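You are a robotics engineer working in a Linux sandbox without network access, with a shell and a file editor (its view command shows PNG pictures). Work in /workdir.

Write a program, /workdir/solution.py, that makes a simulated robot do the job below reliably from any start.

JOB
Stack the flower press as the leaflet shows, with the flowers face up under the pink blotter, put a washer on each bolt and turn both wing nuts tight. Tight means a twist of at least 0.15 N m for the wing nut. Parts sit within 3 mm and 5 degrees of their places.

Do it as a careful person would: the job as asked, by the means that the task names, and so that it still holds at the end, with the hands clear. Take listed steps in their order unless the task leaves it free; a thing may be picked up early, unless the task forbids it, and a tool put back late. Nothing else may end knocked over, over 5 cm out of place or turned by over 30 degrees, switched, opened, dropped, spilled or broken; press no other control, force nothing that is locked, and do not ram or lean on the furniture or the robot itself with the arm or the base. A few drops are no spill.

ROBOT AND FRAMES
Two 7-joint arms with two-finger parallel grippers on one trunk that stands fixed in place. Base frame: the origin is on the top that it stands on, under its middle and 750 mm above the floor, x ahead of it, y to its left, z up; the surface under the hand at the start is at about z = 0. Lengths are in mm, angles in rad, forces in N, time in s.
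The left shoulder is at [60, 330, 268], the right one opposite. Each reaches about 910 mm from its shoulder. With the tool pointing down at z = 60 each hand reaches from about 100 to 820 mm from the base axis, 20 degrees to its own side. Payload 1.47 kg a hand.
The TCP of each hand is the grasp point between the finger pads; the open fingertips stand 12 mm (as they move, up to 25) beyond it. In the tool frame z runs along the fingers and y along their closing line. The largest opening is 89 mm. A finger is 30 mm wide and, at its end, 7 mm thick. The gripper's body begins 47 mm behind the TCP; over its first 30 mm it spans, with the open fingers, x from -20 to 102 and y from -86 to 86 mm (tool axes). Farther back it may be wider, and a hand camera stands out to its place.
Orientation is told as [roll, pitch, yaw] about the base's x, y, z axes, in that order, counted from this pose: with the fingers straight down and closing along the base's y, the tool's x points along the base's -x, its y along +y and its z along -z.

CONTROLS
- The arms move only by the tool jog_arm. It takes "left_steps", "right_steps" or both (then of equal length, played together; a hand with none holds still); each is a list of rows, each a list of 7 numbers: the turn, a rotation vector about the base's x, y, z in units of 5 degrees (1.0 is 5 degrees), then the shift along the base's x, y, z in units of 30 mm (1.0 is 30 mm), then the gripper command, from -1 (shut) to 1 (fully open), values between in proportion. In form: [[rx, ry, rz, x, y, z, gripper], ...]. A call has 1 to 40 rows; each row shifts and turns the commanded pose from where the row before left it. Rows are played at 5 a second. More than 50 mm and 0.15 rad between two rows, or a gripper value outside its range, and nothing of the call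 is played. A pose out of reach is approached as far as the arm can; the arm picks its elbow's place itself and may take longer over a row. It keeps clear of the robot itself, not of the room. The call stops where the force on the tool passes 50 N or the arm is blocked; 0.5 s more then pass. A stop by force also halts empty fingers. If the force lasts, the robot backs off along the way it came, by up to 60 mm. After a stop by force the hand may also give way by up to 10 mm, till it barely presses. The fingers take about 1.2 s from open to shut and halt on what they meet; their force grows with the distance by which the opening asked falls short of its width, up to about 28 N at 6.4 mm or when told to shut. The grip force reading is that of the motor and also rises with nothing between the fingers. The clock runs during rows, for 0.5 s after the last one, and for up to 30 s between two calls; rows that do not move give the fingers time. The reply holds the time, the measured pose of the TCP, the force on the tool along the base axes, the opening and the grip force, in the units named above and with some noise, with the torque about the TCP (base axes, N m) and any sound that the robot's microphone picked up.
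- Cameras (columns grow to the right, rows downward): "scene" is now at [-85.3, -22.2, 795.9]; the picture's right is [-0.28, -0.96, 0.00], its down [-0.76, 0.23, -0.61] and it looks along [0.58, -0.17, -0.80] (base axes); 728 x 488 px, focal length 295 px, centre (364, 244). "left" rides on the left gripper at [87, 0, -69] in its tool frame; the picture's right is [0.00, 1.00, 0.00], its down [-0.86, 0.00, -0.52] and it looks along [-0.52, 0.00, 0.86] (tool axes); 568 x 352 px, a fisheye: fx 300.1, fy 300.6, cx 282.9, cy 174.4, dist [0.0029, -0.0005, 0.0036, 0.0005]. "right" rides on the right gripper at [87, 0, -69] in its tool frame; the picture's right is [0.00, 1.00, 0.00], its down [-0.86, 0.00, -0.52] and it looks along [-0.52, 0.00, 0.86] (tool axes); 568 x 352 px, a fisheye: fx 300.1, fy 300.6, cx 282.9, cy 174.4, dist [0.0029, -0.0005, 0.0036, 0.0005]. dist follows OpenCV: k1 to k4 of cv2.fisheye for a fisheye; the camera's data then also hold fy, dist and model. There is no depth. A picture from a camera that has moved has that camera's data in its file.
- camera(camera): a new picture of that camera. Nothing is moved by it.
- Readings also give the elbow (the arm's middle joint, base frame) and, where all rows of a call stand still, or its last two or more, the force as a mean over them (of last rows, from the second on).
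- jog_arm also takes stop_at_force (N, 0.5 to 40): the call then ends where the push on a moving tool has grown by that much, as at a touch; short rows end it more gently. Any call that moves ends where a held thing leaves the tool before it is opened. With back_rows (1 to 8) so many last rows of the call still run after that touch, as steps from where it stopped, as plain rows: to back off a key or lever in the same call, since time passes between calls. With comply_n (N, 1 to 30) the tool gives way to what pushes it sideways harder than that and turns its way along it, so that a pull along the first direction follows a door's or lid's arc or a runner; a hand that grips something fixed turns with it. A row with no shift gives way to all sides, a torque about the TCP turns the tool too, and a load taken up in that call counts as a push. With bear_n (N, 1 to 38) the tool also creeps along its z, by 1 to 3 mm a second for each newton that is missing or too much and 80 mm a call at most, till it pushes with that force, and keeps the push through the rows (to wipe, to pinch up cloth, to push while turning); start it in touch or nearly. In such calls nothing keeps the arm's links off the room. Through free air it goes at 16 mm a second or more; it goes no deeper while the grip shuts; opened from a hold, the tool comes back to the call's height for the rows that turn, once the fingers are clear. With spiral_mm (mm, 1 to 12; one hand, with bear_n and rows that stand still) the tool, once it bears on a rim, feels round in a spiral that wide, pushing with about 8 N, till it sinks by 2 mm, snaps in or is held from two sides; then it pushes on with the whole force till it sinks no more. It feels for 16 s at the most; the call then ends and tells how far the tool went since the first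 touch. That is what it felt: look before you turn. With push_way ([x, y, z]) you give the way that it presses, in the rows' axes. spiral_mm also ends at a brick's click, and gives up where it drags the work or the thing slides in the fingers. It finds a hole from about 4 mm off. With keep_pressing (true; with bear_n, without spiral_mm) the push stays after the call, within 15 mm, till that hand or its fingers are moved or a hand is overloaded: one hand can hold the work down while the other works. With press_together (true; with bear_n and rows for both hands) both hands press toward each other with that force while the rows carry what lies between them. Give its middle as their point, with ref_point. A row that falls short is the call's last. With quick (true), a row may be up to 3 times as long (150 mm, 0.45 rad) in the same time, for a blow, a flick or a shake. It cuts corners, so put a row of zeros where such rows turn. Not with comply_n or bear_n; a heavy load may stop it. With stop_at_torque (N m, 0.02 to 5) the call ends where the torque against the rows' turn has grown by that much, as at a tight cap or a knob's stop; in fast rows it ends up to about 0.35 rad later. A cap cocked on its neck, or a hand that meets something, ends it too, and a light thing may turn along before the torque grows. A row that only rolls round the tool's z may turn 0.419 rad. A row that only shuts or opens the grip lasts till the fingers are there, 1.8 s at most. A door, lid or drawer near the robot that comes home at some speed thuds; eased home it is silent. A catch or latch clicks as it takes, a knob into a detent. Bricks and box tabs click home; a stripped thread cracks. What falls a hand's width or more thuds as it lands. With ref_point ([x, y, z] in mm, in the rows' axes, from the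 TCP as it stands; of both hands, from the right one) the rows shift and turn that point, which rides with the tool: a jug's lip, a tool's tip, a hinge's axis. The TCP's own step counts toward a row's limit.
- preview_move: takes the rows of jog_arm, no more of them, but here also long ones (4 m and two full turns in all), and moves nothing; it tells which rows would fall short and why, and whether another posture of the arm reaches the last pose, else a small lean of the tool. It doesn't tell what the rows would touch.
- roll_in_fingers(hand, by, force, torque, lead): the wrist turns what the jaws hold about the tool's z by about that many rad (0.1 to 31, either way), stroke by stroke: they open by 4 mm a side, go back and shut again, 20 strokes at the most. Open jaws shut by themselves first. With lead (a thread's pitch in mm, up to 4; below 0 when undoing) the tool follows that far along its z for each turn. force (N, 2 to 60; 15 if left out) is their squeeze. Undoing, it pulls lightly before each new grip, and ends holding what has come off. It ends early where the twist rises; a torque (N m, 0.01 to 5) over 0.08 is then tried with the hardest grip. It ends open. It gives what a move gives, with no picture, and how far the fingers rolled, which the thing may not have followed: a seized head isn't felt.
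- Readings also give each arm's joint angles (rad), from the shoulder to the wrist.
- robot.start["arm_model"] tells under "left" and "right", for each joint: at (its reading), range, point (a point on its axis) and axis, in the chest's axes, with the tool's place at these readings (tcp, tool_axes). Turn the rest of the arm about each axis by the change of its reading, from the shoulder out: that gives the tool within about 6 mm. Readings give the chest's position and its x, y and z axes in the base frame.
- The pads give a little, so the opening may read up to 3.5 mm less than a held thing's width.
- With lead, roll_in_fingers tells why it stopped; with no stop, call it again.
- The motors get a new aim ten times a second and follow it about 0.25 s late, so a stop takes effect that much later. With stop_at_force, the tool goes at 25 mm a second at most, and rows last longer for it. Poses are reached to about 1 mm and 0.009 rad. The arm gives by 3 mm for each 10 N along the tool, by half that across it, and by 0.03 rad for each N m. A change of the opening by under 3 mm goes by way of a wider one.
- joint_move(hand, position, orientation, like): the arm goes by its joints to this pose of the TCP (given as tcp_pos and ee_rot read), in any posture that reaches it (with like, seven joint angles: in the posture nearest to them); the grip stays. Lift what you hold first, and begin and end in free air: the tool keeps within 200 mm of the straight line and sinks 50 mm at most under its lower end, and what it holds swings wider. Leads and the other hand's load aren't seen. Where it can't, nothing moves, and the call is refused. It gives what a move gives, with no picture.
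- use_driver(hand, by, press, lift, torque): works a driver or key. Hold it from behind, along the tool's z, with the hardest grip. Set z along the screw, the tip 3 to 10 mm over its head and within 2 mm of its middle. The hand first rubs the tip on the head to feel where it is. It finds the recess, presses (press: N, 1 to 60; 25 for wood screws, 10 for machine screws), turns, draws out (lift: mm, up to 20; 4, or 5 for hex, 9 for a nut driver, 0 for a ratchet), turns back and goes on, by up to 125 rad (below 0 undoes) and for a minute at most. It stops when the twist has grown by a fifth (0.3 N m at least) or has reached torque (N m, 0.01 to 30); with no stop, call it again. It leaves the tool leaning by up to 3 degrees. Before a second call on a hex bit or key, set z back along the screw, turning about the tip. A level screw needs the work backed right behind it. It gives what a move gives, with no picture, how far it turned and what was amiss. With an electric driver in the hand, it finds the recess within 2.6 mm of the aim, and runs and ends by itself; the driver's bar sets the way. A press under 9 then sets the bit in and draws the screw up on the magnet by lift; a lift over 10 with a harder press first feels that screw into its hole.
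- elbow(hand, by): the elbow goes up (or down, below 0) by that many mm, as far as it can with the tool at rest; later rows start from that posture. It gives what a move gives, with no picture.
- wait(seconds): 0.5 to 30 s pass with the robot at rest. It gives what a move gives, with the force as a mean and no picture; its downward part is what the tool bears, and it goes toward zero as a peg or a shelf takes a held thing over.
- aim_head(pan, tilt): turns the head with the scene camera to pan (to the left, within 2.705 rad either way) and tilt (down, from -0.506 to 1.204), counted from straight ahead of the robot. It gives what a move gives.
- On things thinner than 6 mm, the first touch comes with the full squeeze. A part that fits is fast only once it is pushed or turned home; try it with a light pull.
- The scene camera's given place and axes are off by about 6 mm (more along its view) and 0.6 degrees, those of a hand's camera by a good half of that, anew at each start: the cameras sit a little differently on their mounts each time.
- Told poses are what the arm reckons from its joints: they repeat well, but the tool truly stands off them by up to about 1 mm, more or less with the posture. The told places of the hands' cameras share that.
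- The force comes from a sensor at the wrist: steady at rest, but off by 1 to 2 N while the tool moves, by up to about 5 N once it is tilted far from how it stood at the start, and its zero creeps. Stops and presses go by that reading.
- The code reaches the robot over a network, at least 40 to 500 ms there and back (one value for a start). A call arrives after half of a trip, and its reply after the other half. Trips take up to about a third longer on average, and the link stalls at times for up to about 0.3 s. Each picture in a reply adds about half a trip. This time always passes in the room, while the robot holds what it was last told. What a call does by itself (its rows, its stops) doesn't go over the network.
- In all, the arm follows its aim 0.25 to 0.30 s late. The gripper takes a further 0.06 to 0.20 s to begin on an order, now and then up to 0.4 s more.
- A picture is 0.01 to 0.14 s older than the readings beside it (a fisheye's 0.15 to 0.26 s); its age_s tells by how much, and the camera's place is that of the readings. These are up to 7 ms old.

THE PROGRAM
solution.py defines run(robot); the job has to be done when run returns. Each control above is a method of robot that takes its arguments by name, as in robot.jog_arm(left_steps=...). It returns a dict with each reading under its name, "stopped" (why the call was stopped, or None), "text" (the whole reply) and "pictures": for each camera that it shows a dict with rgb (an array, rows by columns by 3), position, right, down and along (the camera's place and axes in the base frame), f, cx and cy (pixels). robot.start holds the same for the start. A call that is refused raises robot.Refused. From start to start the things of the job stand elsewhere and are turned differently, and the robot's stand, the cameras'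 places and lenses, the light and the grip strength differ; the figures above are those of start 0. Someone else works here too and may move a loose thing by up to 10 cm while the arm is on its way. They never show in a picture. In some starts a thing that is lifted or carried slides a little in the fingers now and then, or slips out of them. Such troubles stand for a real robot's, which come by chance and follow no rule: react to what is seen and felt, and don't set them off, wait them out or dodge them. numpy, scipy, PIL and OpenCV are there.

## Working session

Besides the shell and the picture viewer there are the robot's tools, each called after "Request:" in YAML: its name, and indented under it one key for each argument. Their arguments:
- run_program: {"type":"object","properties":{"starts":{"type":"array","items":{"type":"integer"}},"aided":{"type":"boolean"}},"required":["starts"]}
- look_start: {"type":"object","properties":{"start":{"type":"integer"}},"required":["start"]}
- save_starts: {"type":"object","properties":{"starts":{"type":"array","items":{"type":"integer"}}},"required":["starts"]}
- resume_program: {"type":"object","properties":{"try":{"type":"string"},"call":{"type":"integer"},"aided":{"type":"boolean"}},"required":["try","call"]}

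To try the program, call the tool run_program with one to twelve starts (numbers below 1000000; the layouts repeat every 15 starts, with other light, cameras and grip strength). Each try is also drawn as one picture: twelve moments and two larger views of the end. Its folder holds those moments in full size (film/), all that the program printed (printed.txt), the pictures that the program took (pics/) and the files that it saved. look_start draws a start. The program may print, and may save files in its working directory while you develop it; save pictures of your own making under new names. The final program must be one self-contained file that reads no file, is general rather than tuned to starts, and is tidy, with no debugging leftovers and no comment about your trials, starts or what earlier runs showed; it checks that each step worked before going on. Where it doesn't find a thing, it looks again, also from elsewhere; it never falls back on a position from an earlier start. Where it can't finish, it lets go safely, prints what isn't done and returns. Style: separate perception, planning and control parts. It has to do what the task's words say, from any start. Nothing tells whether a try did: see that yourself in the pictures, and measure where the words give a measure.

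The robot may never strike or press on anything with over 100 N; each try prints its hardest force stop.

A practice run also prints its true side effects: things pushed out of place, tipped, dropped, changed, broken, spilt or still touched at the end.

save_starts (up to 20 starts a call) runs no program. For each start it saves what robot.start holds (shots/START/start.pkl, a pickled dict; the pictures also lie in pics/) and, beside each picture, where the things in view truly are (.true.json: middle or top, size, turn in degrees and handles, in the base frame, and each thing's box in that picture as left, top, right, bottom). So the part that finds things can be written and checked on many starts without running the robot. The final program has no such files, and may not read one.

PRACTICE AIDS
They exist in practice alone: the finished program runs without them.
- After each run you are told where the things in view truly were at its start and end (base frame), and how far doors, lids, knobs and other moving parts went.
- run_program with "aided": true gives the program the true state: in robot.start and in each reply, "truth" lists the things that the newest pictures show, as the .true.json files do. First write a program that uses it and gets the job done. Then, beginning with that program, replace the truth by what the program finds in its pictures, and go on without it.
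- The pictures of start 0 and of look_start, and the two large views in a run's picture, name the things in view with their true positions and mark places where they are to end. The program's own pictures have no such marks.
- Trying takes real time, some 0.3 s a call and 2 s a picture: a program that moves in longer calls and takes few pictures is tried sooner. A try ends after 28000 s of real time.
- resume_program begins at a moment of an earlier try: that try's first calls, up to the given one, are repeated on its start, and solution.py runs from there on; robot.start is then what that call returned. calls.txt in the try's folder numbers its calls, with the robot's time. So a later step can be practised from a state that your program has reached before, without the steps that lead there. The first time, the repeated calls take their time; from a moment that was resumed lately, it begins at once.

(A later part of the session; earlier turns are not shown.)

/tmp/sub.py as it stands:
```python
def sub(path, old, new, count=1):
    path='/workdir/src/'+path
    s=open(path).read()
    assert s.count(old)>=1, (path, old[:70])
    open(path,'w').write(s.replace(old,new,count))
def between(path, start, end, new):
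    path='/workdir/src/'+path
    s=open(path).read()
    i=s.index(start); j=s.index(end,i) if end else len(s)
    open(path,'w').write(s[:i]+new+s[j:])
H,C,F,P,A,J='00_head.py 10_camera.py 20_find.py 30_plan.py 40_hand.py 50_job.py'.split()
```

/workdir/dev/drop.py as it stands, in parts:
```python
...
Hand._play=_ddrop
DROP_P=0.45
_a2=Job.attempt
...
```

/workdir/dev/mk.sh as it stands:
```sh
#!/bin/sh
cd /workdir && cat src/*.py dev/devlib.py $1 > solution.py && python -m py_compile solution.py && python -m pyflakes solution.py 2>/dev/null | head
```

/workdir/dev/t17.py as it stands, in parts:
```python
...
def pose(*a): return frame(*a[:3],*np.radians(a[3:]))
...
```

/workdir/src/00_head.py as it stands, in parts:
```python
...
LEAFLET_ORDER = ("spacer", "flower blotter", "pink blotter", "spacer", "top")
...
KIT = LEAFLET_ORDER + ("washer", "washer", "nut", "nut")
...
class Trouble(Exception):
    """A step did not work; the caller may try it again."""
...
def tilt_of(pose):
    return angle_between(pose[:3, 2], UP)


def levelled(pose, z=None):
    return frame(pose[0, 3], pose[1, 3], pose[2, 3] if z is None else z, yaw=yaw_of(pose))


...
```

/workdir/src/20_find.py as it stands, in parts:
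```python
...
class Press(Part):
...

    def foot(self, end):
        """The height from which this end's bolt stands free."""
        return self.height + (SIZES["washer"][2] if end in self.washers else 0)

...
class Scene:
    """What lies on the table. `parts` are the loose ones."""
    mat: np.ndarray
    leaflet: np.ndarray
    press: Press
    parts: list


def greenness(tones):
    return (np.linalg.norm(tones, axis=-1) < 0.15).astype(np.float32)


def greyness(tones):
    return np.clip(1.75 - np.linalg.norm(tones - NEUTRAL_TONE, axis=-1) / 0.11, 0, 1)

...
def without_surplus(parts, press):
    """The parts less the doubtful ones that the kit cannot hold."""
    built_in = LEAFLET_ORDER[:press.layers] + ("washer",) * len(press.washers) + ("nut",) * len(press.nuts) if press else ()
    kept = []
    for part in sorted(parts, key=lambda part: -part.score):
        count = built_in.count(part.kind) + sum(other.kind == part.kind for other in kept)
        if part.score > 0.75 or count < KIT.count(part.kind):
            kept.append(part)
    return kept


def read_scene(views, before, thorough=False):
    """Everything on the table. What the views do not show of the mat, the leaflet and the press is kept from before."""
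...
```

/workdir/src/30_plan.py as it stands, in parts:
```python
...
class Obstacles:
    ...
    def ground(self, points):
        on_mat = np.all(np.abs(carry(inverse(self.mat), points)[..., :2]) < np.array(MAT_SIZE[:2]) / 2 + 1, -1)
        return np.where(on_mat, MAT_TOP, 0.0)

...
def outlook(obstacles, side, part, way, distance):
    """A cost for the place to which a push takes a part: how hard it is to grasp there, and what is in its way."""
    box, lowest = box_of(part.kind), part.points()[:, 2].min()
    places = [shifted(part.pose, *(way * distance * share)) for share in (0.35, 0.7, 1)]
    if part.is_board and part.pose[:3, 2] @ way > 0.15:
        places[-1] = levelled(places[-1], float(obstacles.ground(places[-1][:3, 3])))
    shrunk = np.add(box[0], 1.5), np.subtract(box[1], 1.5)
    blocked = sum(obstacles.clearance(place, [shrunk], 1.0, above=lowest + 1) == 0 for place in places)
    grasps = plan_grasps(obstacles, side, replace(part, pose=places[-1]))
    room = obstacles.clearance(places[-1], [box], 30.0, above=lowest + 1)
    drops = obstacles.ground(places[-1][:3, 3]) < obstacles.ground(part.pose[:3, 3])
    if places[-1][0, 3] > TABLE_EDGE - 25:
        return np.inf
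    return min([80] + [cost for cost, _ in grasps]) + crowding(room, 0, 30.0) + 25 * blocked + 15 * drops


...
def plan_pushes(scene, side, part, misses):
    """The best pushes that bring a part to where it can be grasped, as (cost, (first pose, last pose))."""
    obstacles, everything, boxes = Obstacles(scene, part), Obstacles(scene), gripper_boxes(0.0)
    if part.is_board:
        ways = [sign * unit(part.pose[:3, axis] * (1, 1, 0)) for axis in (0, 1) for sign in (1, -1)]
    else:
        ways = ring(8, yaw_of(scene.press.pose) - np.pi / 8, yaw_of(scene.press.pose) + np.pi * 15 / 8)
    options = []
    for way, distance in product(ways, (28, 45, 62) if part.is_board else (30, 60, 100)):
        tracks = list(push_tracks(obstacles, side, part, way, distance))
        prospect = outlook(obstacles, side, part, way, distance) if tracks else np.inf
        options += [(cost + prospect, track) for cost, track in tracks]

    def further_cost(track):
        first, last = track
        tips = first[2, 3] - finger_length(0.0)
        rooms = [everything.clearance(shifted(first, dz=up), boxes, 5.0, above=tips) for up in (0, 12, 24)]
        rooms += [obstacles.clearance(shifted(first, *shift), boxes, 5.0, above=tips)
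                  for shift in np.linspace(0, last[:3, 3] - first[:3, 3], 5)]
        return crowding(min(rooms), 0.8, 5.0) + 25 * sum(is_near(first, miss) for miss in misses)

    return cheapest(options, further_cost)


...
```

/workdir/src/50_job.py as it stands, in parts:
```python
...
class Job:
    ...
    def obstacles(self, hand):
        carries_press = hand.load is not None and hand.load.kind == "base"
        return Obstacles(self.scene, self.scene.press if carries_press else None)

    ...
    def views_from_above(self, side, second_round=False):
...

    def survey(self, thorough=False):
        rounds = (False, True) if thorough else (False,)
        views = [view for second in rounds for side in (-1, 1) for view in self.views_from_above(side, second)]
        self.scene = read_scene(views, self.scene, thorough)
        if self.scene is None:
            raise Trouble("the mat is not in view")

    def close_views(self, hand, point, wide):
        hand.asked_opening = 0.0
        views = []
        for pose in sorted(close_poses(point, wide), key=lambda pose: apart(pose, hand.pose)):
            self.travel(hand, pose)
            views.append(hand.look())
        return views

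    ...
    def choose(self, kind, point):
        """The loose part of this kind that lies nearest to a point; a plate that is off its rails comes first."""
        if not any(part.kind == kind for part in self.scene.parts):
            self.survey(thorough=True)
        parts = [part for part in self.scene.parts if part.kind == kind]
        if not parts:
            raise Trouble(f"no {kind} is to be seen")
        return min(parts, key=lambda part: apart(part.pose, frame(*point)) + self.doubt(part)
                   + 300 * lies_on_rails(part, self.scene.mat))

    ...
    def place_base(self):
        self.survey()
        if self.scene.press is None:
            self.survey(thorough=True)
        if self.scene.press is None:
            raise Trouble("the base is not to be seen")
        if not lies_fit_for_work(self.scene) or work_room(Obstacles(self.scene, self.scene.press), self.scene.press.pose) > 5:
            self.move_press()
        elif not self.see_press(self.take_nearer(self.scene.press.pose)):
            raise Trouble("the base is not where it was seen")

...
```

```bash
cd /workdir; cat src/10_camera.py; cat dev/devlib.py; cat dev/t18.py; cat dev/off.py; cat dev/lg.sh dev/gs.sh
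```

```text
# ======================================================================================================================
# Perception: cameras and edge fitting
# ======================================================================================================================

USUAL_MAT_TONE = np.array([-0.28, 0.14], np.float32)


def tones_of(colours):
    """Colours as the logarithms of red over green and of green over blue, which do not change with the light."""
    return -np.diff(np.log(np.maximum(colours, 0) + 4), axis=-1)


class View:
    """A picture with its camera model. `mount` corrects the told pose of the camera.

    `tones` are counted from the tone of the green mat, which takes out the camera's colour cast.
    """

    def __init__(self, picture, mount):
        self.image = cv2.GaussianBlur(np.asarray(picture["rgb"], np.float32), (0, 0), 0.7)
        self.image *= 150 / max(np.percentile(self.image[::4, ::4], 80), 20)
        self.tones = tones_of(self.image)
        green = (self.tones[..., 0] < -0.15) & (self.tones[..., 1] > 0) & (self.image[..., 1] > 40)
        self.tones -= np.median(self.tones[green], 0) if green.mean() > 0.02 else USUAL_MAT_TONE
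        self.focal = np.array([picture["f"], picture.get("fy", picture["f"])], float)
        self.centre = np.array([picture["cx"], picture["cy"]], float)
        self.fisheye = np.asarray(picture["dist"], float)
        u, _, vt = np.linalg.svd(np.stack([picture["right"], picture["down"], picture["along"]], 1))
        self.told = np.eye(4)
        self.told[:3, :3], self.told[:3, 3] = u @ vt, picture["position"]
        self.pose = self.told @ mount
        self.clear = np.zeros(self.image.shape[:2], np.uint8)
        self.clear[3:-3, 3:-3] = 1

    @property
    def eye(self):
        return self.pose[:3, 3]

    def _stretch(self, angle):
        return 1 + np.polyval(np.append(self.fisheye[::-1], 0), angle ** 2)

    def project(self, points, pose=None):
        pose = self.pose if pose is None else pose
        local = (points - pose[:3, 3]) @ pose[:3, :3]
        radius = np.hypot(local[..., 0], local[..., 1]) + 1e-9
        angle = np.arctan2(radius, local[..., 2])
        return local[..., :2] * (angle * self._stretch(angle) / radius)[..., None] * self.focal + self.centre

    def rays(self, pixels):
        flat = (np.asarray(pixels, float) - self.centre) / self.focal
        radius = np.linalg.norm(flat, axis=-1, keepdims=True) + 1e-12
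        angle = radius
        for _ in range(6):
            angle = radius / self._stretch(angle)
        return np.concatenate([flat * np.sin(angle) / radius, np.cos(angle)], -1) @ self.pose[:3, :3].T

    def on_level(self, pixels, z):
        """Where the pixels' rays meet the level z."""
        rays = self.rays(pixels)
        return self.eye + rays * (z - self.eye[2]) / np.minimum(rays[..., 2:], -1e-3)

    def sample(self, pixels, image=None, how=cv2.INTER_LINEAR):
        image = self.image if image is None else image
        grid = np.asarray(pixels, np.float32)
        flat = grid if grid.ndim == 3 else grid.reshape(1, -1, 2)
        values = cv2.remap(image, flat, None, how, borderMode=cv2.BORDER_REPLICATE)
        return values.reshape(grid.shape[:-1] + image.shape[2:])

    def shows(self, pixels):
        return self.sample(pixels, self.clear, cv2.INTER_NEAREST) > 0

    def hide(self, pose, boxes, margin=2):
        """Mark the pixels that these boxes cover."""
        share = np.linspace(0, 1, 5)[:, None, None, None]
        for low, high in boxes:
            corners = carry(pose, box_corners(low, high))
            points = (corners[:, None] * share + corners[None] * (1 - share)).reshape(-1, 3)
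            hull = cv2.convexHull(np.round(self.project(points)).astype(np.int32))
            cv2.fillConvexPoly(self.clear, hull, 0)
            cv2.polylines(self.clear, [hull], True, 0, 2 * margin + 1)


@dataclass
class Outline:
    """Sample points on a part's edges, in the part's frame.

    `plain` points to the side on which the picture is of one colour; the edge is the first step met from there.
    """
    points: np.ndarray
    tangents: np.ndarray
    plain: np.ndarray
    weights: np.ndarray

    @staticmethod
    def of(points, tangents, plain, weights=1.0):
        points = np.asarray(points, float)
        return Outline(points, np.broadcast_to(tangents, points.shape), np.broadcast_to(plain, points.shape),
                       np.broadcast_to(weights, len(points)))

    def __add__(self, other):
        return Outline(*(np.concatenate([a, b]) for a, b in zip(vars(self).values(), vars(other).values())))

    def only(self, chosen):
        return Outline(*(values[chosen] for values in vars(self).values()))


NO_OUTLINE = Outline.of(np.zeros((0, 3)), UP, UP)


def face_edges(points, outward, eye):
    """Edges of a level top face. Those above a wall that the camera sees are less sharp and count less."""
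    wall_seen = np.sum(unit(eye - points) * outward, 1) > 0.03
    return Outline.of(points, np.cross(UP, outward), -outward, np.where(wall_seen, 0.4, 1.0))


def rectangle_outline(size, eye):
    length, width, height = size
    along, across = np.linspace(-0.47, 0.47, 22) * length, np.linspace(-0.42, 0.42, 10) * width
    points = [(x, side * width / 2, height) for side in (-1, 1) for x in along]
    points += [(side * length / 2, y, height) for side in (-1, 1) for y in across]
    outward = [(0, side, 0) for side in (-1, 1) for _ in along] + [(side, 0, 0) for side in (-1, 1) for _ in across]
    return face_edges(np.array(points), np.array(outward, float), eye)


def hole_outline(centre, radius, eye):
    return face_edges(centre + ring(16) * radius, -ring(16), eye)


def plate_outline(kind, eye):
    size = SIZES[kind]
    outline = rectangle_outline(size, eye)
    for side in (-1, 1):
        outline += hole_outline(np.array([side * BOLT_X, 0, size[2]]), PLATE_HOLE, eye)
    return outline


def washer_outline(eye):
    top = SIZES["washer"][2] * UP
    return face_edges(top + ring(36) * SIZES["washer"][0] / 2, ring(36), eye) + hole_outline(top, WASHER_HOLE, eye)


def bolt_outline(x, foot, eye):
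    """The silhouette of a bolt that stands free from the height `foot` up."""
    axis = np.array([x, 0.0, 0.0])
    away = (axis - eye) * [1, 1, 0]
    distance = np.linalg.norm(away)
    heading = np.arctan2(away[1], away[0])
    arc = ring(9, heading - np.pi / 2, heading + np.pi / 2)
    shoulder, tip = (axis + arc * radius + z * UP for radius, z in
                     ((BOLT_RADIUS, BOLT_TOP - BOLT_RADIUS + BOLT_TIP_RADIUS), (BOLT_TIP_RADIUS, BOLT_TOP)))
    sight = unit(tip - eye)
    tip_stands_out = np.sum(sight * arc, 1) > -sight[:, 2]
    outline = Outline.of(np.where(tip_stands_out[:, None], tip, shoulder), np.cross(UP, arc), arc + UP)
    if distance > 4 * BOLT_RADIUS:
        heights = np.arange(BOLT_TOP - 2, foot + 1, -2.0)[:, None] * UP
        for side in (-1, 1):
            angle = heading + side * (np.pi / 2 + np.arcsin(BOLT_RADIUS / distance))
            outward = np.array([np.cos(angle), np.sin(angle), 0])
            outline += Outline.of(axis + outward * BOLT_RADIUS + heights, UP, outward)
    return outline


def nut_pieces():
    """The corners of the three convex pieces of a wing nut: its hub and its wings."""
    hub = np.concatenate([ring(24) * HUB_RADIUS + z * UP for z in (0, HUB_HEIGHT)])
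    wing = np.array([(x, y, z) for x, z in WING_OUTLINE for y in (-WING_THICKNESS / 2, WING_THICKNESS / 2)])
    return hub, wing, wing * [-1, 1, 1]


NUT_PIECES = nut_pieces()


def nut_outline(eye):
    """The silhouette of a wing nut and the rim of its hole."""
    sight = unit(HUB_HEIGHT * UP - eye)
    right = unit(np.cross(sight, np.eye(3)[np.argmin(np.abs(sight))]))
    axes = np.stack([right, np.cross(sight, right)], 1)

    def flat(points):
        return ((points - eye) @ axes * np.linalg.norm(eye) / ((points - eye) @ sight)[:, None]).astype(np.float32)

    loops = [piece[cv2.convexHull(flat(piece), returnPoints=False)[:, 0]] for piece in NUT_PIECES]

    def uncovered(outline, covers):
        depths = [[cv2.pointPolygonTest(flat(loop), point.tolist(), True) for point in flat(outline.points)]
                  for loop in covers]
        return outline.only(np.max(depths, 0) < -0.5)

    pieces = []
    for index, loop in enumerate(loops):
        closed = np.concatenate([loop, loop[:1]])
        marks = np.concatenate([[0], np.cumsum(np.linalg.norm(np.diff(flat(closed), axis=0), axis=1))])
        stops = np.arange(0.5, marks[-1], 1.0)
        points = np.stack([np.interp(stops, marks, closed[:, axis]) for axis in range(3)], 1)
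        tangents = unit(np.diff(closed, axis=0))[np.searchsorted(marks, stops) - 1]
        outward = unit(np.cross(tangents, sight))
        outward *= np.sign(np.sum(outward * (points - loop.mean(0)), 1, keepdims=True))
        pieces.append(uncovered(Outline.of(points, tangents, outward), loops[:index] + loops[index + 1:]))
    outline = pieces[0] + pieces[1] + pieces[2]
    if abs(sight[2]) > 0.35:
        rim = ring(20) * NUT_HOLE + (HUB_HEIGHT if sight[2] < 0 else 0) * UP
        hole = Outline.of(rim, np.cross(UP, ring(20)), ring(20), 1.5)
        outline += uncovered(hole, loops[1:]) if sight[2] < 0 else hole
    return outline


EDGE_CHANNELS = np.array([[0.2, 0.2, 0.2], [0.9, -0.9, 0.0], [0.5, 0.5, -1.0]], np.float32)


@dataclass
class Matches:
    """Model points with the places in one view where their edges were found."""
    view: View
    points: np.ndarray
    pixels: np.ndarray
    normals: np.ndarray
    weights: np.ndarray
    visible: float

    def errors(self, pose, camera=None):
        return np.sum((self.view.project(carry(pose, self.points), camera) - self.pixels) * self.normals, 1)


def match_edges(view, outline, pose, reach):
    """Search for each edge across its predicted place, up to `reach` pixels to either side."""
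    pixels = view.project(carry(pose, outline.points))
    along = unit(view.project(carry(pose, outline.points + 0.1 * outline.tangents)) - pixels)
    normals = along[:, ::-1] * [-1, 1]
    plain = view.project(carry(pose, outline.points + 0.1 * outline.plain)) - pixels
    normals *= -np.sign(np.sum(normals * plain, 1, keepdims=True))
    steps = np.arange(-reach - 1, reach + 1.01, 0.25)
    lines = pixels[:, None] + normals[:, None] * steps[None, :, None]
    profile = sum(view.sample(lines + along[:, None] * side, how=cv2.INTER_CUBIC) for side in (-0.8, 0, 0.8)) / 3
    slope = np.linalg.norm((profile[:, 4:] - profile[:, :-4]) @ EDGE_CHANNELS.T, axis=2)
    before, here, after = slope[:, :-4], slope[:, 2:-2], slope[:, 4:]
    peaks = (here >= slope[:, 1:-3]) & (here > slope[:, 3:-1]) & (here > 3.5) & view.shows(lines[:, 4:-4])
    strength = np.where(peaks, here, 0)
    if reach > 3:
        best = np.argmax(strength * np.exp(-0.5 * (steps[4:-4] / reach) ** 2), 1)
    else:
        best = np.argmax(strength >= 0.45 * strength.max(1, keepdims=True), 1)
    at = np.arange(len(best)), best
    bend = np.minimum(before[at] - 2 * here[at] + after[at], -1e-6)
    offsets = steps[4:-4][best] + np.clip(0.25 * (before[at] - after[at]) / bend, -0.25, 0.25)
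    visible = view.shows(pixels)
    found = visible & peaks[at]
    return Matches(view, outline.points[found], (pixels + normals * offsets[:, None])[found], normals[found],
                   outline.weights[found], float(outline.weights[visible].sum()))


@dataclass
class Fit:
    """A fitted pose; `support` is the share of the visible outline that was found, `seen` how much was visible."""
    pose: np.ndarray
    support: float
    seen: float
    matches: list


def softened(errors, scale):
    """Residuals whose squares give the Cauchy loss."""
    return np.sign(errors) * np.sqrt(np.log1p((errors / scale) ** 2))


def level_slack(shift, turn):
    """The slack of a pose that is known to be level and whose height is known."""
    return shift, shift, 1e-3, 1e-5, 1e-5, turn


def fit_outline(views, outline_of, guess, slack, reaches=(10, 6, 3, 2.5, 2)):
    """Fit a pose to the edges in the views. `slack` holds the expected errors of the guess along and about its axes."""
    slack = np.asarray(slack, float)
    pose, change, matches = guess, np.zeros(6), []
    for reach in reaches:
        matches = [match_edges(view, outline_of(carry(inverse(pose), view.eye)), pose, reach) for view in views]
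        scale = max(0.4, reach / 5)

        def residuals(trial):
            moved = guess @ nudge(trial * slack)
            return np.concatenate([softened(m.errors(moved), scale) * np.sqrt(m.weights) for m in matches] + [trial])

        change = least_squares(residuals, change, method="lm", max_nfev=200).x
        pose = guess @ nudge(change * slack)
    seen = sum(m.visible for m in matches)
    found = sum(m.weights[np.abs(m.errors(pose)) < 0.9].sum() for m in matches)
    return Fit(pose, found / max(seen, 1.0), seen, matches)


def calibrate_mount(fits, rest):
    """The correction of a hand camera's told pose that makes several views of one level part agree.

    The part's underside lies at the height `rest`, which fixes the camera's height on the hand.
    """
    middle = np.mean([fit.pose[:2, 3] for fit in fits], 0)
    scale = np.array([10, 10, 10, 0.02, 0.02, 0.02])

    def residuals(trial, softness):
        mount, pose = nudge(trial[:6] * scale), frame(trial[6], trial[7], rest, yaw=trial[8])
        rows = [softened(m.errors(pose, m.view.told @ mount), softness) * np.sqrt(m.weights)
                for fit in fits for m in fit.matches]
        return np.concatenate(rows + [trial[:6]])

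    solution = np.concatenate([np.zeros(6), middle, [yaw_of(fits[0].pose)]])
    for softness in (20.0, 3.0, 0.8):
        solution = least_squares(residuals, solution, args=(softness,), method="lm").x
    miss = np.median(np.abs(residuals(solution, 100.0)[:-6])) * 100.0
    return nudge(solution[:6] * scale), frame(solution[6], solution[7], rest, yaw=solution[8]), miss



# ---------------- development only ----------------
import pickle, time, sys, traceback, builtins
LOG=[]; OUT=open('out.txt','w'); T0=time.time()
def dprint(*a): builtins.print(*a,file=OUT,flush=True)
def print(*a): dprint('##',*a); builtins.print(*a)
def P(T):
    if T is None: return 'None'
    e=np.degrees(Rotation.from_matrix(T[:3,:3]).as_euler('xyz'))
    return '(%.1f %.1f %.1f | %.1f %.1f %.1f)'%(*T[:3,3],*e)
def callers(n=4):
    f=sys._getframe(2); names=[]
    while f and len(names)<n:
        if not f.f_code.co_name.startswith(('_d','<','move')): names.append(f.f_code.co_name)
        f=f.f_back
    return names
_look=Hand.look
def _dlook(self):
    v=_look(self); v.index=len(LOG)
    LOG.append(dict(pic=self.reply['pictures'][self.name],hand=self.name,mount=self.mount.copy(),pose=self.pose,opening=self.opening,truth=self.reply.get('truth'),who=callers(),t=self.reply['time_s'],load=self.load and (self.load.kind,self.load.pose.copy())))
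    dprint(f'   pic {v.index} {self.name} {LOG[-1]["who"][:2]}')
    return v
Hand.look=_dlook
_play=Hand._play
NCALL=[0]
def _dplay(self,stations,**o):
    try: return _play(self,stations,**o)
    finally:
        r=self.reply
        extra=[l[:120] for l in r['text'].split('\n') if 'joints allow' not in l and not l.startswith(('left_','right_','time_s','chest','head','stopped'))]
        dprint('   . %.0f %s n%d %s w%.1f/%.1f F%s Tz%.2f J1 %.0f ey %.0f %s %s %s %s'%(r['time_s'],self.name[0],len(stations),P(self.pose),self.opening,self.asked_opening,np.round(r[self.name+'_ft_force'],1).tolist(),self.twist,np.degrees(r[self.name+'_joint angles'][0]),r[self.name+'_elbow'][1],callers(2),o or '',(r['stopped'] or '')[:90],extra or ''))
Hand._play=_dplay
def show(x):
    if isinstance(x,Press): return 'PRESS %s L%d w%s n%s s%.2f'%(P(x.pose),x.layers,sorted(x.washers),sorted(x.nuts),x.score)
    if isinstance(x,Part): return '%s %s s%.2f'%(x.kind,P(x.pose),x.score)
    if isinstance(x,Scene): return 'mat %s leaf %s\n      '%(P(x.mat),P(x.leaflet))+'\n      '.join(show(p) for p in [x.press]+x.parts)
    if isinstance(x,Grasp): return 'grasp %s w%.0f o%.0f g%d sq%d'%(P(x.pose),x.width,x.opening,x.on_ground,x.square)
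    if isinstance(x,np.ndarray) and x.shape==(4,4): return P(x)
    if isinstance(x,(list,tuple)): return '['+', '.join(show(y) for y in x[:3])+']'
    if isinstance(x,float): return '%.2f'%x
    return str(x)
CALLS=[]
def trace(name):
    f=globals()[name]
    def _dg(*a,**k):
        t=time.process_time()
        import copy
        CALLS.append((name,[[v.index for v in x] if isinstance(x,list) and x and isinstance(x[0],View) else x.index if isinstance(x,View) else dump(x) for x in a]))
        r=f(*a,**k); dprint(' >',name,'#%d'%(len(CALLS)-1),show(r),'cpu %.1f'%(time.process_time()-t)); return r
    globals()[name]=_dg
def dump(x):
    if isinstance(x,Part): return ('Part',type(x).__name__,{k:(v.copy() if isinstance(v,np.ndarray) else v) for k,v in vars(x).items()})
    if isinstance(x,Scene): return ('Scene',x.mat,x.leaflet,dump(x.press),[dump(p) for p in x.parts])
    if isinstance(x,(np.ndarray,int,float,str,tuple)) or x is None: return x
    return None
for _n in 'read_scene fit_part fit_held fit_bolts read_press fit_seated_nut calibrate_mount plan_grasps plan_pushes plan_put_downs'.split(): trace(_n)
_attempt=Job.attempt
def _dattempt(self,name,action):
    dprint('=====',name,'t',max(h.reply['time_s'] for h in self.hands.values()),'real %.0f'%(time.time()-T0))
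    return _attempt(self,name,action)
Job.attempt=_dattempt
def save_log():
    for l in LOG:
        if not isinstance(l['pic']['rgb'],bytes): l['pic']={**l['pic'],'rgb':cv2.imencode('.png',np.asarray(l['pic']['rgb']))[1].tobytes()}
    pickle.dump(LOG,open('log.pkl','wb')); pickle.dump(CALLS,open('calls.pkl','wb'))
_run=run
def run(robot):
    try: _run(robot)
    except Exception: dprint(traceback.format_exc()); raise
    finally: save_log(); dprint('real %.0f'%(time.time()-T0))
exec(open('/workdir/dev/off.py').read())
import time,re
# for each run: the first places where no grasp was found -> plan pushes
for run in sorted(sum([glob.glob(f'/workdir/runs/{r}*') for r in sys.argv[1:]],[])):
    run=run.split('/')[-1]; L=load(run); C=calls(run); txt=open(rundir(run)+'/out.txt').read(); done=[]
    for i,(n,a) in enumerate(C):
        if n!='fit_part' or not i or C[i-1][0] not in('read_scene','read_press'): continue
        j=max(k for k in range(i) if C[k][0]=='read_scene')
        if i-j>2: continue
        p=a[1]
        if any(p.kind==k and apart(p.pose,q)<12 for k,q in done): continue
        done.append((p.kind,p.pose))
        m=re.search(r' > plan_grasps #%d \[(\[([\d.]+))?'%(i+1),txt)
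        if not m or (m[2] and float(m[2])<10): continue
        sc=read_scene([view_of(L[k]) for k in C[j][1][0][:4]],C[j][1][1])
        if not any(x.kind==p.kind and apart(x.pose,p.pose)<20 for x in sc.parts+[sc.press]): print(run,"quick survey misses",show(p)); sc.parts.append(p)
        q=min([x for x in sc.parts+[sc.press] if x.kind==p.kind],key=lambda x:apart(x.pose,p.pose))
        f=fit_part([view_of(L[k]) for k in a[0]],q)
        if f is None: continue
        q.pose=f.pose; rel=inverse(sc.press.pose)@q.pose
        print(run[4:],i,q.kind,'L%d'%sc.press.layers,'rel',P(rel),'press mat-x %.0f'%carry(inverse(sc.mat),sc.press.pose[:3,3])[0])
        t=time.time(); g=sorted(sum([plan_grasps(Obstacles(sc,q),s,q) for s in (1,-1)],[]),key=lambda x:x[0])
        if g: print('      grasp %.0f'%g[0][0],show(g[0][1])); continue
        ps=sorted(sum([plan_pushes(sc,s,q,[]) for s in (1,-1)],[]),key=lambda x:x[0])
        if not ps: print('      NO PUSH')
        for c,(f,l) in ps[:1]: print('      push %.0f'%c,P(inverse(sc.press.pose)@f),np.round((inverse(sc.press.pose)@l)[:2,3]-(inverse(sc.press.pose)@f)[:2,3]),'%.1f s'%(time.time()-t))
import sys,glob,pickle
sys.path.insert(0,'/workdir/dev')
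for f in sorted(glob.glob('/workdir/src/*.py')): exec(compile(open(f).read(),f,'exec'))
from mont import mont
def P(T):
    if T is None: return 'None'
    e=np.degrees(Rotation.from_matrix(T[:3,:3]).as_euler('xyz'))
    return '(%.1f %.1f %.1f | %.1f %.1f %.1f)'%(*T[:3,3],*e)
def rundir(run): return sorted(glob.glob(f'/workdir/runs/{run}*'),key=len)[0]
def load(run):
    L=pickle.load(open(rundir(run)+'/log.pkl','rb'))
    for l in L:
        if isinstance(l['pic']['rgb'],bytes): l['pic']['rgb']=cv2.imdecode(np.frombuffer(l['pic']['rgb'],np.uint8),1)
    return L
def undump(x):
    if isinstance(x,tuple) and len(x) and isinstance(x[0],str):
        if x[0]=='Part': return globals()[x[1]](**x[2])
        if x[0]=='Scene': return Scene(x[1],x[2],undump(x[3]),[undump(p) for p in x[4]])
    return x
def calls(run): return [(n,[undump(x) for x in a]) for n,a in pickle.load(open(rundir(run)+'/calls.pkl','rb'))]
def show(x):
    if isinstance(x,Press): return 'PRESS %s L%d w%s n%s s%.2f'%(P(x.pose),x.layers,sorted(x.washers),sorted(x.nuts),x.score)
    if isinstance(x,Part): return '%s %s s%.2f'%(x.kind,P(x.pose),x.score)
    if isinstance(x,Scene): return 'mat %s leaf %s\n      '%(P(x.mat),P(x.leaflet))+'\n      '.join(show(p) for p in [x.press]+x.parts)
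    if isinstance(x,Grasp): return 'grasp %s w%.0f o%.0f g%d sq%d'%(P(x.pose),x.width,x.opening,x.on_ground,x.square)
    if isinstance(x,np.ndarray) and x.shape==(4,4): return P(x)
    if isinstance(x,(list,tuple)): return '['+', '.join(show(y) for y in x)+']'
    if isinstance(x,float): return '%.2f'%x
    return str(x)
def view_of(l,mount=None):
    v=View(l['pic'],l['mount'] if mount is None else mount); v.hide(l['pose'],finger_boxes(l['opening']),margin=4); v.clear[-22:]=0; v.rgb=l['pic']['rgb']; return v
def draw(v,fit=None,s=3,mask=False,crop=None):
    im=cv2.resize(v.rgb,None,fx=s,fy=s,interpolation=cv2.INTER_CUBIC)
    if mask:
        c,_=cv2.findContours(cv2.resize(v.clear,None,fx=s,fy=s,interpolation=cv2.INTER_NEAREST),cv2.RETR_LIST,cv2.CHAIN_APPROX_NONE); cv2.drawContours(im,c,-1,(0,255,255),1)
    for f in (fit if isinstance(fit,list) else [fit] if fit else []):
        for m in f.matches:
            if m.view is not v: continue
            for p,q in zip(m.pixels,v.project(carry(f.pose,m.points))):
                cv2.circle(im,tuple(np.round((p+.5)*s-.5).astype(int).tolist()),1,(255,0,0),-1); cv2.circle(im,tuple(np.round((q+.5)*s-.5).astype(int).tolist()),1,(0,0,255),-1)
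    if crop is not None:
        x,y,r=[int(a*s) for a in crop]; im=cv2.copyMakeBorder(im,r,r,r,r,cv2.BORDER_CONSTANT)[max(y,0):max(y,0)+2*r,max(x,0):max(x,0)+2*r]
    return im
#!/bin/sh
# usage: lg.sh run pattern nlines  -> compact log from the first match on
awk -v p="$2" 'f||$0~p{f=1;print}' /workdir/runs/$1/out.txt | grep -v "   pic \|views_from_above\|'park'\]\|close_views\|'settle'\|^      washer\|^      top\|let_go'\]" | sed "s/ J1 [-0-9]* ey [-0-9]*//; s/'//g; s/ Tz[-0-9.]*//; s/ cpu .*//; s/stopped in row/STOP/; s/{stop_at_force: /{/" | cut -c1-${4:-165} | head -${3:-40}
#!/bin/sh
# usage: gs.sh run pattern nlines -> only the grasp story
awk -v p="$2" 'f||$0~p{f=1;print}' /workdir/runs/$1/out.txt | grep "^##\|DROP\|fit_part\|plan_grasps\|close_on'\]\|'close_on', \|drag'\|push'\|plan_push\|fit_held\|put_down\|=====" | grep -v "   pic \|'settle'\|plan_grasps #[0-9]* \[\]" | sed "s/ J1 [-0-9]* ey [-0-9]*//; s/'//g; s/ Tz[-0-9.]*//; s/ cpu .*//; s/stopped in row.*left the tool.*/LEFT/; s/stopped in row.*/STOP/; s/{stop_at_force: /{/; s/\], \[[0-9].*//; s/Trouble with [^:]*://" | cut -c1-${4:-140} | awk '/plan_grasps/{if(pg){pg=0;next};pg=1;print;next}{pg=0;print}' | head -${3:-40}
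```

```bash
cd /workdir; cat > /tmp/e1.py <<'EOF'
exec(open('/tmp/sub.py').read())
sub(F,'''    press: Press
    parts: list

''','''    press: Press
    parts: list

    def holds_whole_kit(self):
        if self.press is None:
            return False
        kinds = self.press.built_in() + tuple(part.kind for part in self.parts)
        return all(kinds.count(kind) >= KIT.count(kind) for kind in KIT)

''')
sub(F,'''    def foot(self, end):''','''    def built_in(self):
        return LEAFLET_ORDER[:self.layers] + ("washer",) * len(self.washers) + ("nut",) * len(self.nuts)

    def foot(self, end):''')
sub(F,'''    built_in = LEAFLET_ORDER[:press.layers] + ("washer",) * len(press.washers) + ("nut",) * len(press.nuts) if press else ()
''','''    built_in = press.built_in() if press else ()
''')
between(J,'    def survey(self, thorough=False):','    def close_views','''    def survey(self):
        """Look over the table, and once more from other places if a part of the kit is missing."""
        views, before = [], self.scene
        for thorough in (False, True):
            views += [view for side in (-1, 1) for view in self.views_from_above(side, thorough)]
            self.scene = read_scene(views, before, thorough)
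            if self.scene and self.scene.holds_whole_kit():
                return
        if self.scene is None:
            raise Trouble("the mat is not in view")

''')
sub(J,'''        if not any(part.kind == kind for part in self.scene.parts):
            self.survey(thorough=True)
''','')
sub(J,'''        if self.scene.press is None:
            self.survey(thorough=True)
''','')
sub(P,'(28, 45, 62) if part.is_board','(16, 28, 45, 62) if part.is_board')
sub(P,'''    if part.is_board and part.pose[:3, 2] @ way > 0.15:
        places[-1] = levelled(places[-1], float(obstacles.ground(places[-1][:3, 3])))
''','''    stays_leaning = part.is_board and tilt_of(part.pose) > 0.15
    if stays_leaning and part.pose[:3, 2] @ way > 0.7 * np.sin(tilt_of(part.pose)):
        places[-1], stays_leaning = levelled(places[-1], float(obstacles.ground(places[-1][:3, 3]))), False
''')
sub(P,'''+ 25 * blocked + 15 * drops''','''+ 25 * (blocked + stays_leaning) + 15 * drops''')
EOF
python /tmp/e1.py; time python dev/t18.py 017
```

```text
start30 24 flower blotter L1 rel (29.2 52.0 0.0 | -0.0 -0.0 0.8) press mat-x -16
      push 42 (-60.8 50.8 25.4 | 0.0 0.0 90.8) [71.  1.] 4.8 s
start30 30 flower blotter L1 rel (33.3 78.3 -0.3 | -0.0 -0.0 0.5) press mat-x -16
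      grasp 23 grasp (-0.0 -0.0 23.9 | 0.0 0.0 180.0) w50 o63 g1 sq1
start30 113 nut L5 rel (-33.8 -34.2 9.0 | 118.9 -0.2 29.7) press mat-x -16
      push 111 (0.9 -51.2 25.4 | 0.0 -0.0 90.0) [-109.   -0.] 4.9 s
start31 29 spacer L0 rel (1.3 -39.5 8.7 | 19.4 0.7 -1.8) press mat-x -16
      push 85 (2.7 0.1 38.6 | 0.0 -0.0 178.0) [ -1. -37.] 1.9 s
start32 36 pink blotter L2 rel (65.8 -36.2 15.2 | 36.6 0.1 -0.7) press mat-x -15
      push 64 (86.4 -0.4 46.6 | 0.0 0.0 179.2) [ -0. -25.] 2.2 s
start33 22 spacer L0 rel (-147.3 42.0 8.7 | 3.4 -5.6 -0.0) press mat-x -14
      grasp 30 grasp (52.0 -0.0 16.9 | 0.0 0.0 -0.0) w50 o63 g0 sq0
017_start33 quick survey misses pink blotter (396.1 -21.2 21.5 | -30.8 -0.1 89.6) s0.92
start33 54 pink blotter L2 rel (18.1 42.7 13.4 | -31.1 -0.2 -1.5) press mat-x -10
      push 88 (16.8 -2.7 46.6 | -0.0 -0.0 88.4) [ 2. 71.] 1.9 s
start34 15 spacer L0 rel (5.2 -42.7 8.1 | 18.6 0.4 0.1) press mat-x -69
      push 100 (95.3 -37.1 38.6 | -0.0 0.0 90.1) [-54.  -0.] 59.3 s
start34 39 spacer L0 rel (-194.6 -155.1 8.4 | -0.0 -0.0 -0.2) press mat-x -70
      grasp 1 grasp (0.0 0.0 16.9 | 0.0 0.0 180.0) w50 o63 g0 sq1
start35 25 flower blotter L1 rel (13.7 46.8 9.2 | -22.4 0.9 -1.3) press mat-x -14
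      push 25 (12.9 -0.4 42.6 | -0.0 0.0 89.0) [ 1. 37.] 1.7 s
start36 99 washer L5 rel (-61.2 13.0 38.7 | 0.0 -0.0 -87.8) press mat-x -14
      grasp 17 grasp (-0.0 0.0 26.1 | 0.0 0.0 180.0) w18 o31 g0 sq1
start37 25 flower blotter L1 rel (28.0 43.7 11.2 | -26.7 0.3 0.0) press mat-x -10
      push 15 (28.1 -2.7 42.6 | 0.0 -0.0 90.1) [-0. 37.] 1.9 s
start38 15 spacer L0 rel (-97.3 28.5 12.0 | -27.7 0.4 5.5) press mat-x -15
      push 57 (-99.5 -10.1 42.8 | -0.0 0.0 5.7) [-2. 25.] 2.2 s
start38 45 flower blotter L1 rel (29.9 51.7 -0.0 | 0.0 0.0 -0.2) press mat-x -15
      push 42 (-60.1 52.0 25.4 | 0.0 -0.0 89.8) [71. -0.] 4.5 s
start38 51 flower blotter L1 rel (34.2 77.8 0.0 | 0.0 0.0 -0.3) press mat-x -15
      grasp 23 grasp (-0.0 0.0 23.6 | 0.0 0.0 180.0) w50 o63 g1 sq1
start38 58 flower blotter L1 rel (23.0 43.2 11.5 | -26.6 -0.1 0.6) press mat-x -9
      push 16 (23.3 4.9 42.6 | -0.0 0.0 -179.5) [-0. 37.] 1.9 s
start40 16 spacer L0 rel (4.9 -36.6 9.6 | 22.2 0.2 -1.0) press mat-x -5
      push 111 (5.8 10.6 38.6 | 0.0 0.0 88.9) [ -1. -54.] 2.1 s
017_start42 quick survey misses flower blotter (438.1 176.6 22.1 | 32.7 -0.2 108.6) s0.84
start42 40 flower blotter L1 rel (75.9 -30.7 14.7 | 34.5 0.1 15.2) press mat-x -56
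      push 127 (98.0 21.6 36.7 | -0.0 0.0 105.2) [ 14. -52.] 2.7 s
start42 71 flower blotter L1 rel (70.5 -41.0 11.4 | 26.6 -0.0 19.5) press mat-x -60
      push 99 (24.8 -16.5 42.6 | -0.0 -0.0 19.5) [  8. -24.] 2.0 s
start43 37 flower blotter L1 rel (49.0 -31.8 15.4 | 20.4 -5.0 13.2) press mat-x -54
      grasp 36 grasp (-36.3 0.0 22.5 | 0.0 5.4 0.0) w50 o63 g1 sq0
start43 44 flower blotter L1 rel (87.0 -26.9 13.9 | 32.6 -0.3 20.6) press mat-x -54
      push 125 (89.7 22.3 36.7 | -0.0 0.0 110.8) [ 25. -66.] 2.8 s
real	4m8.591s
user	4m17.884s
sys	0m4.324s
```

```bash
cd /workdir; sed -i 's/^DROP_P=0.45/DROP_P=0.33/' dev/drop.py; dev/mk.sh dev/drop.py
```

```text
(no output)
```

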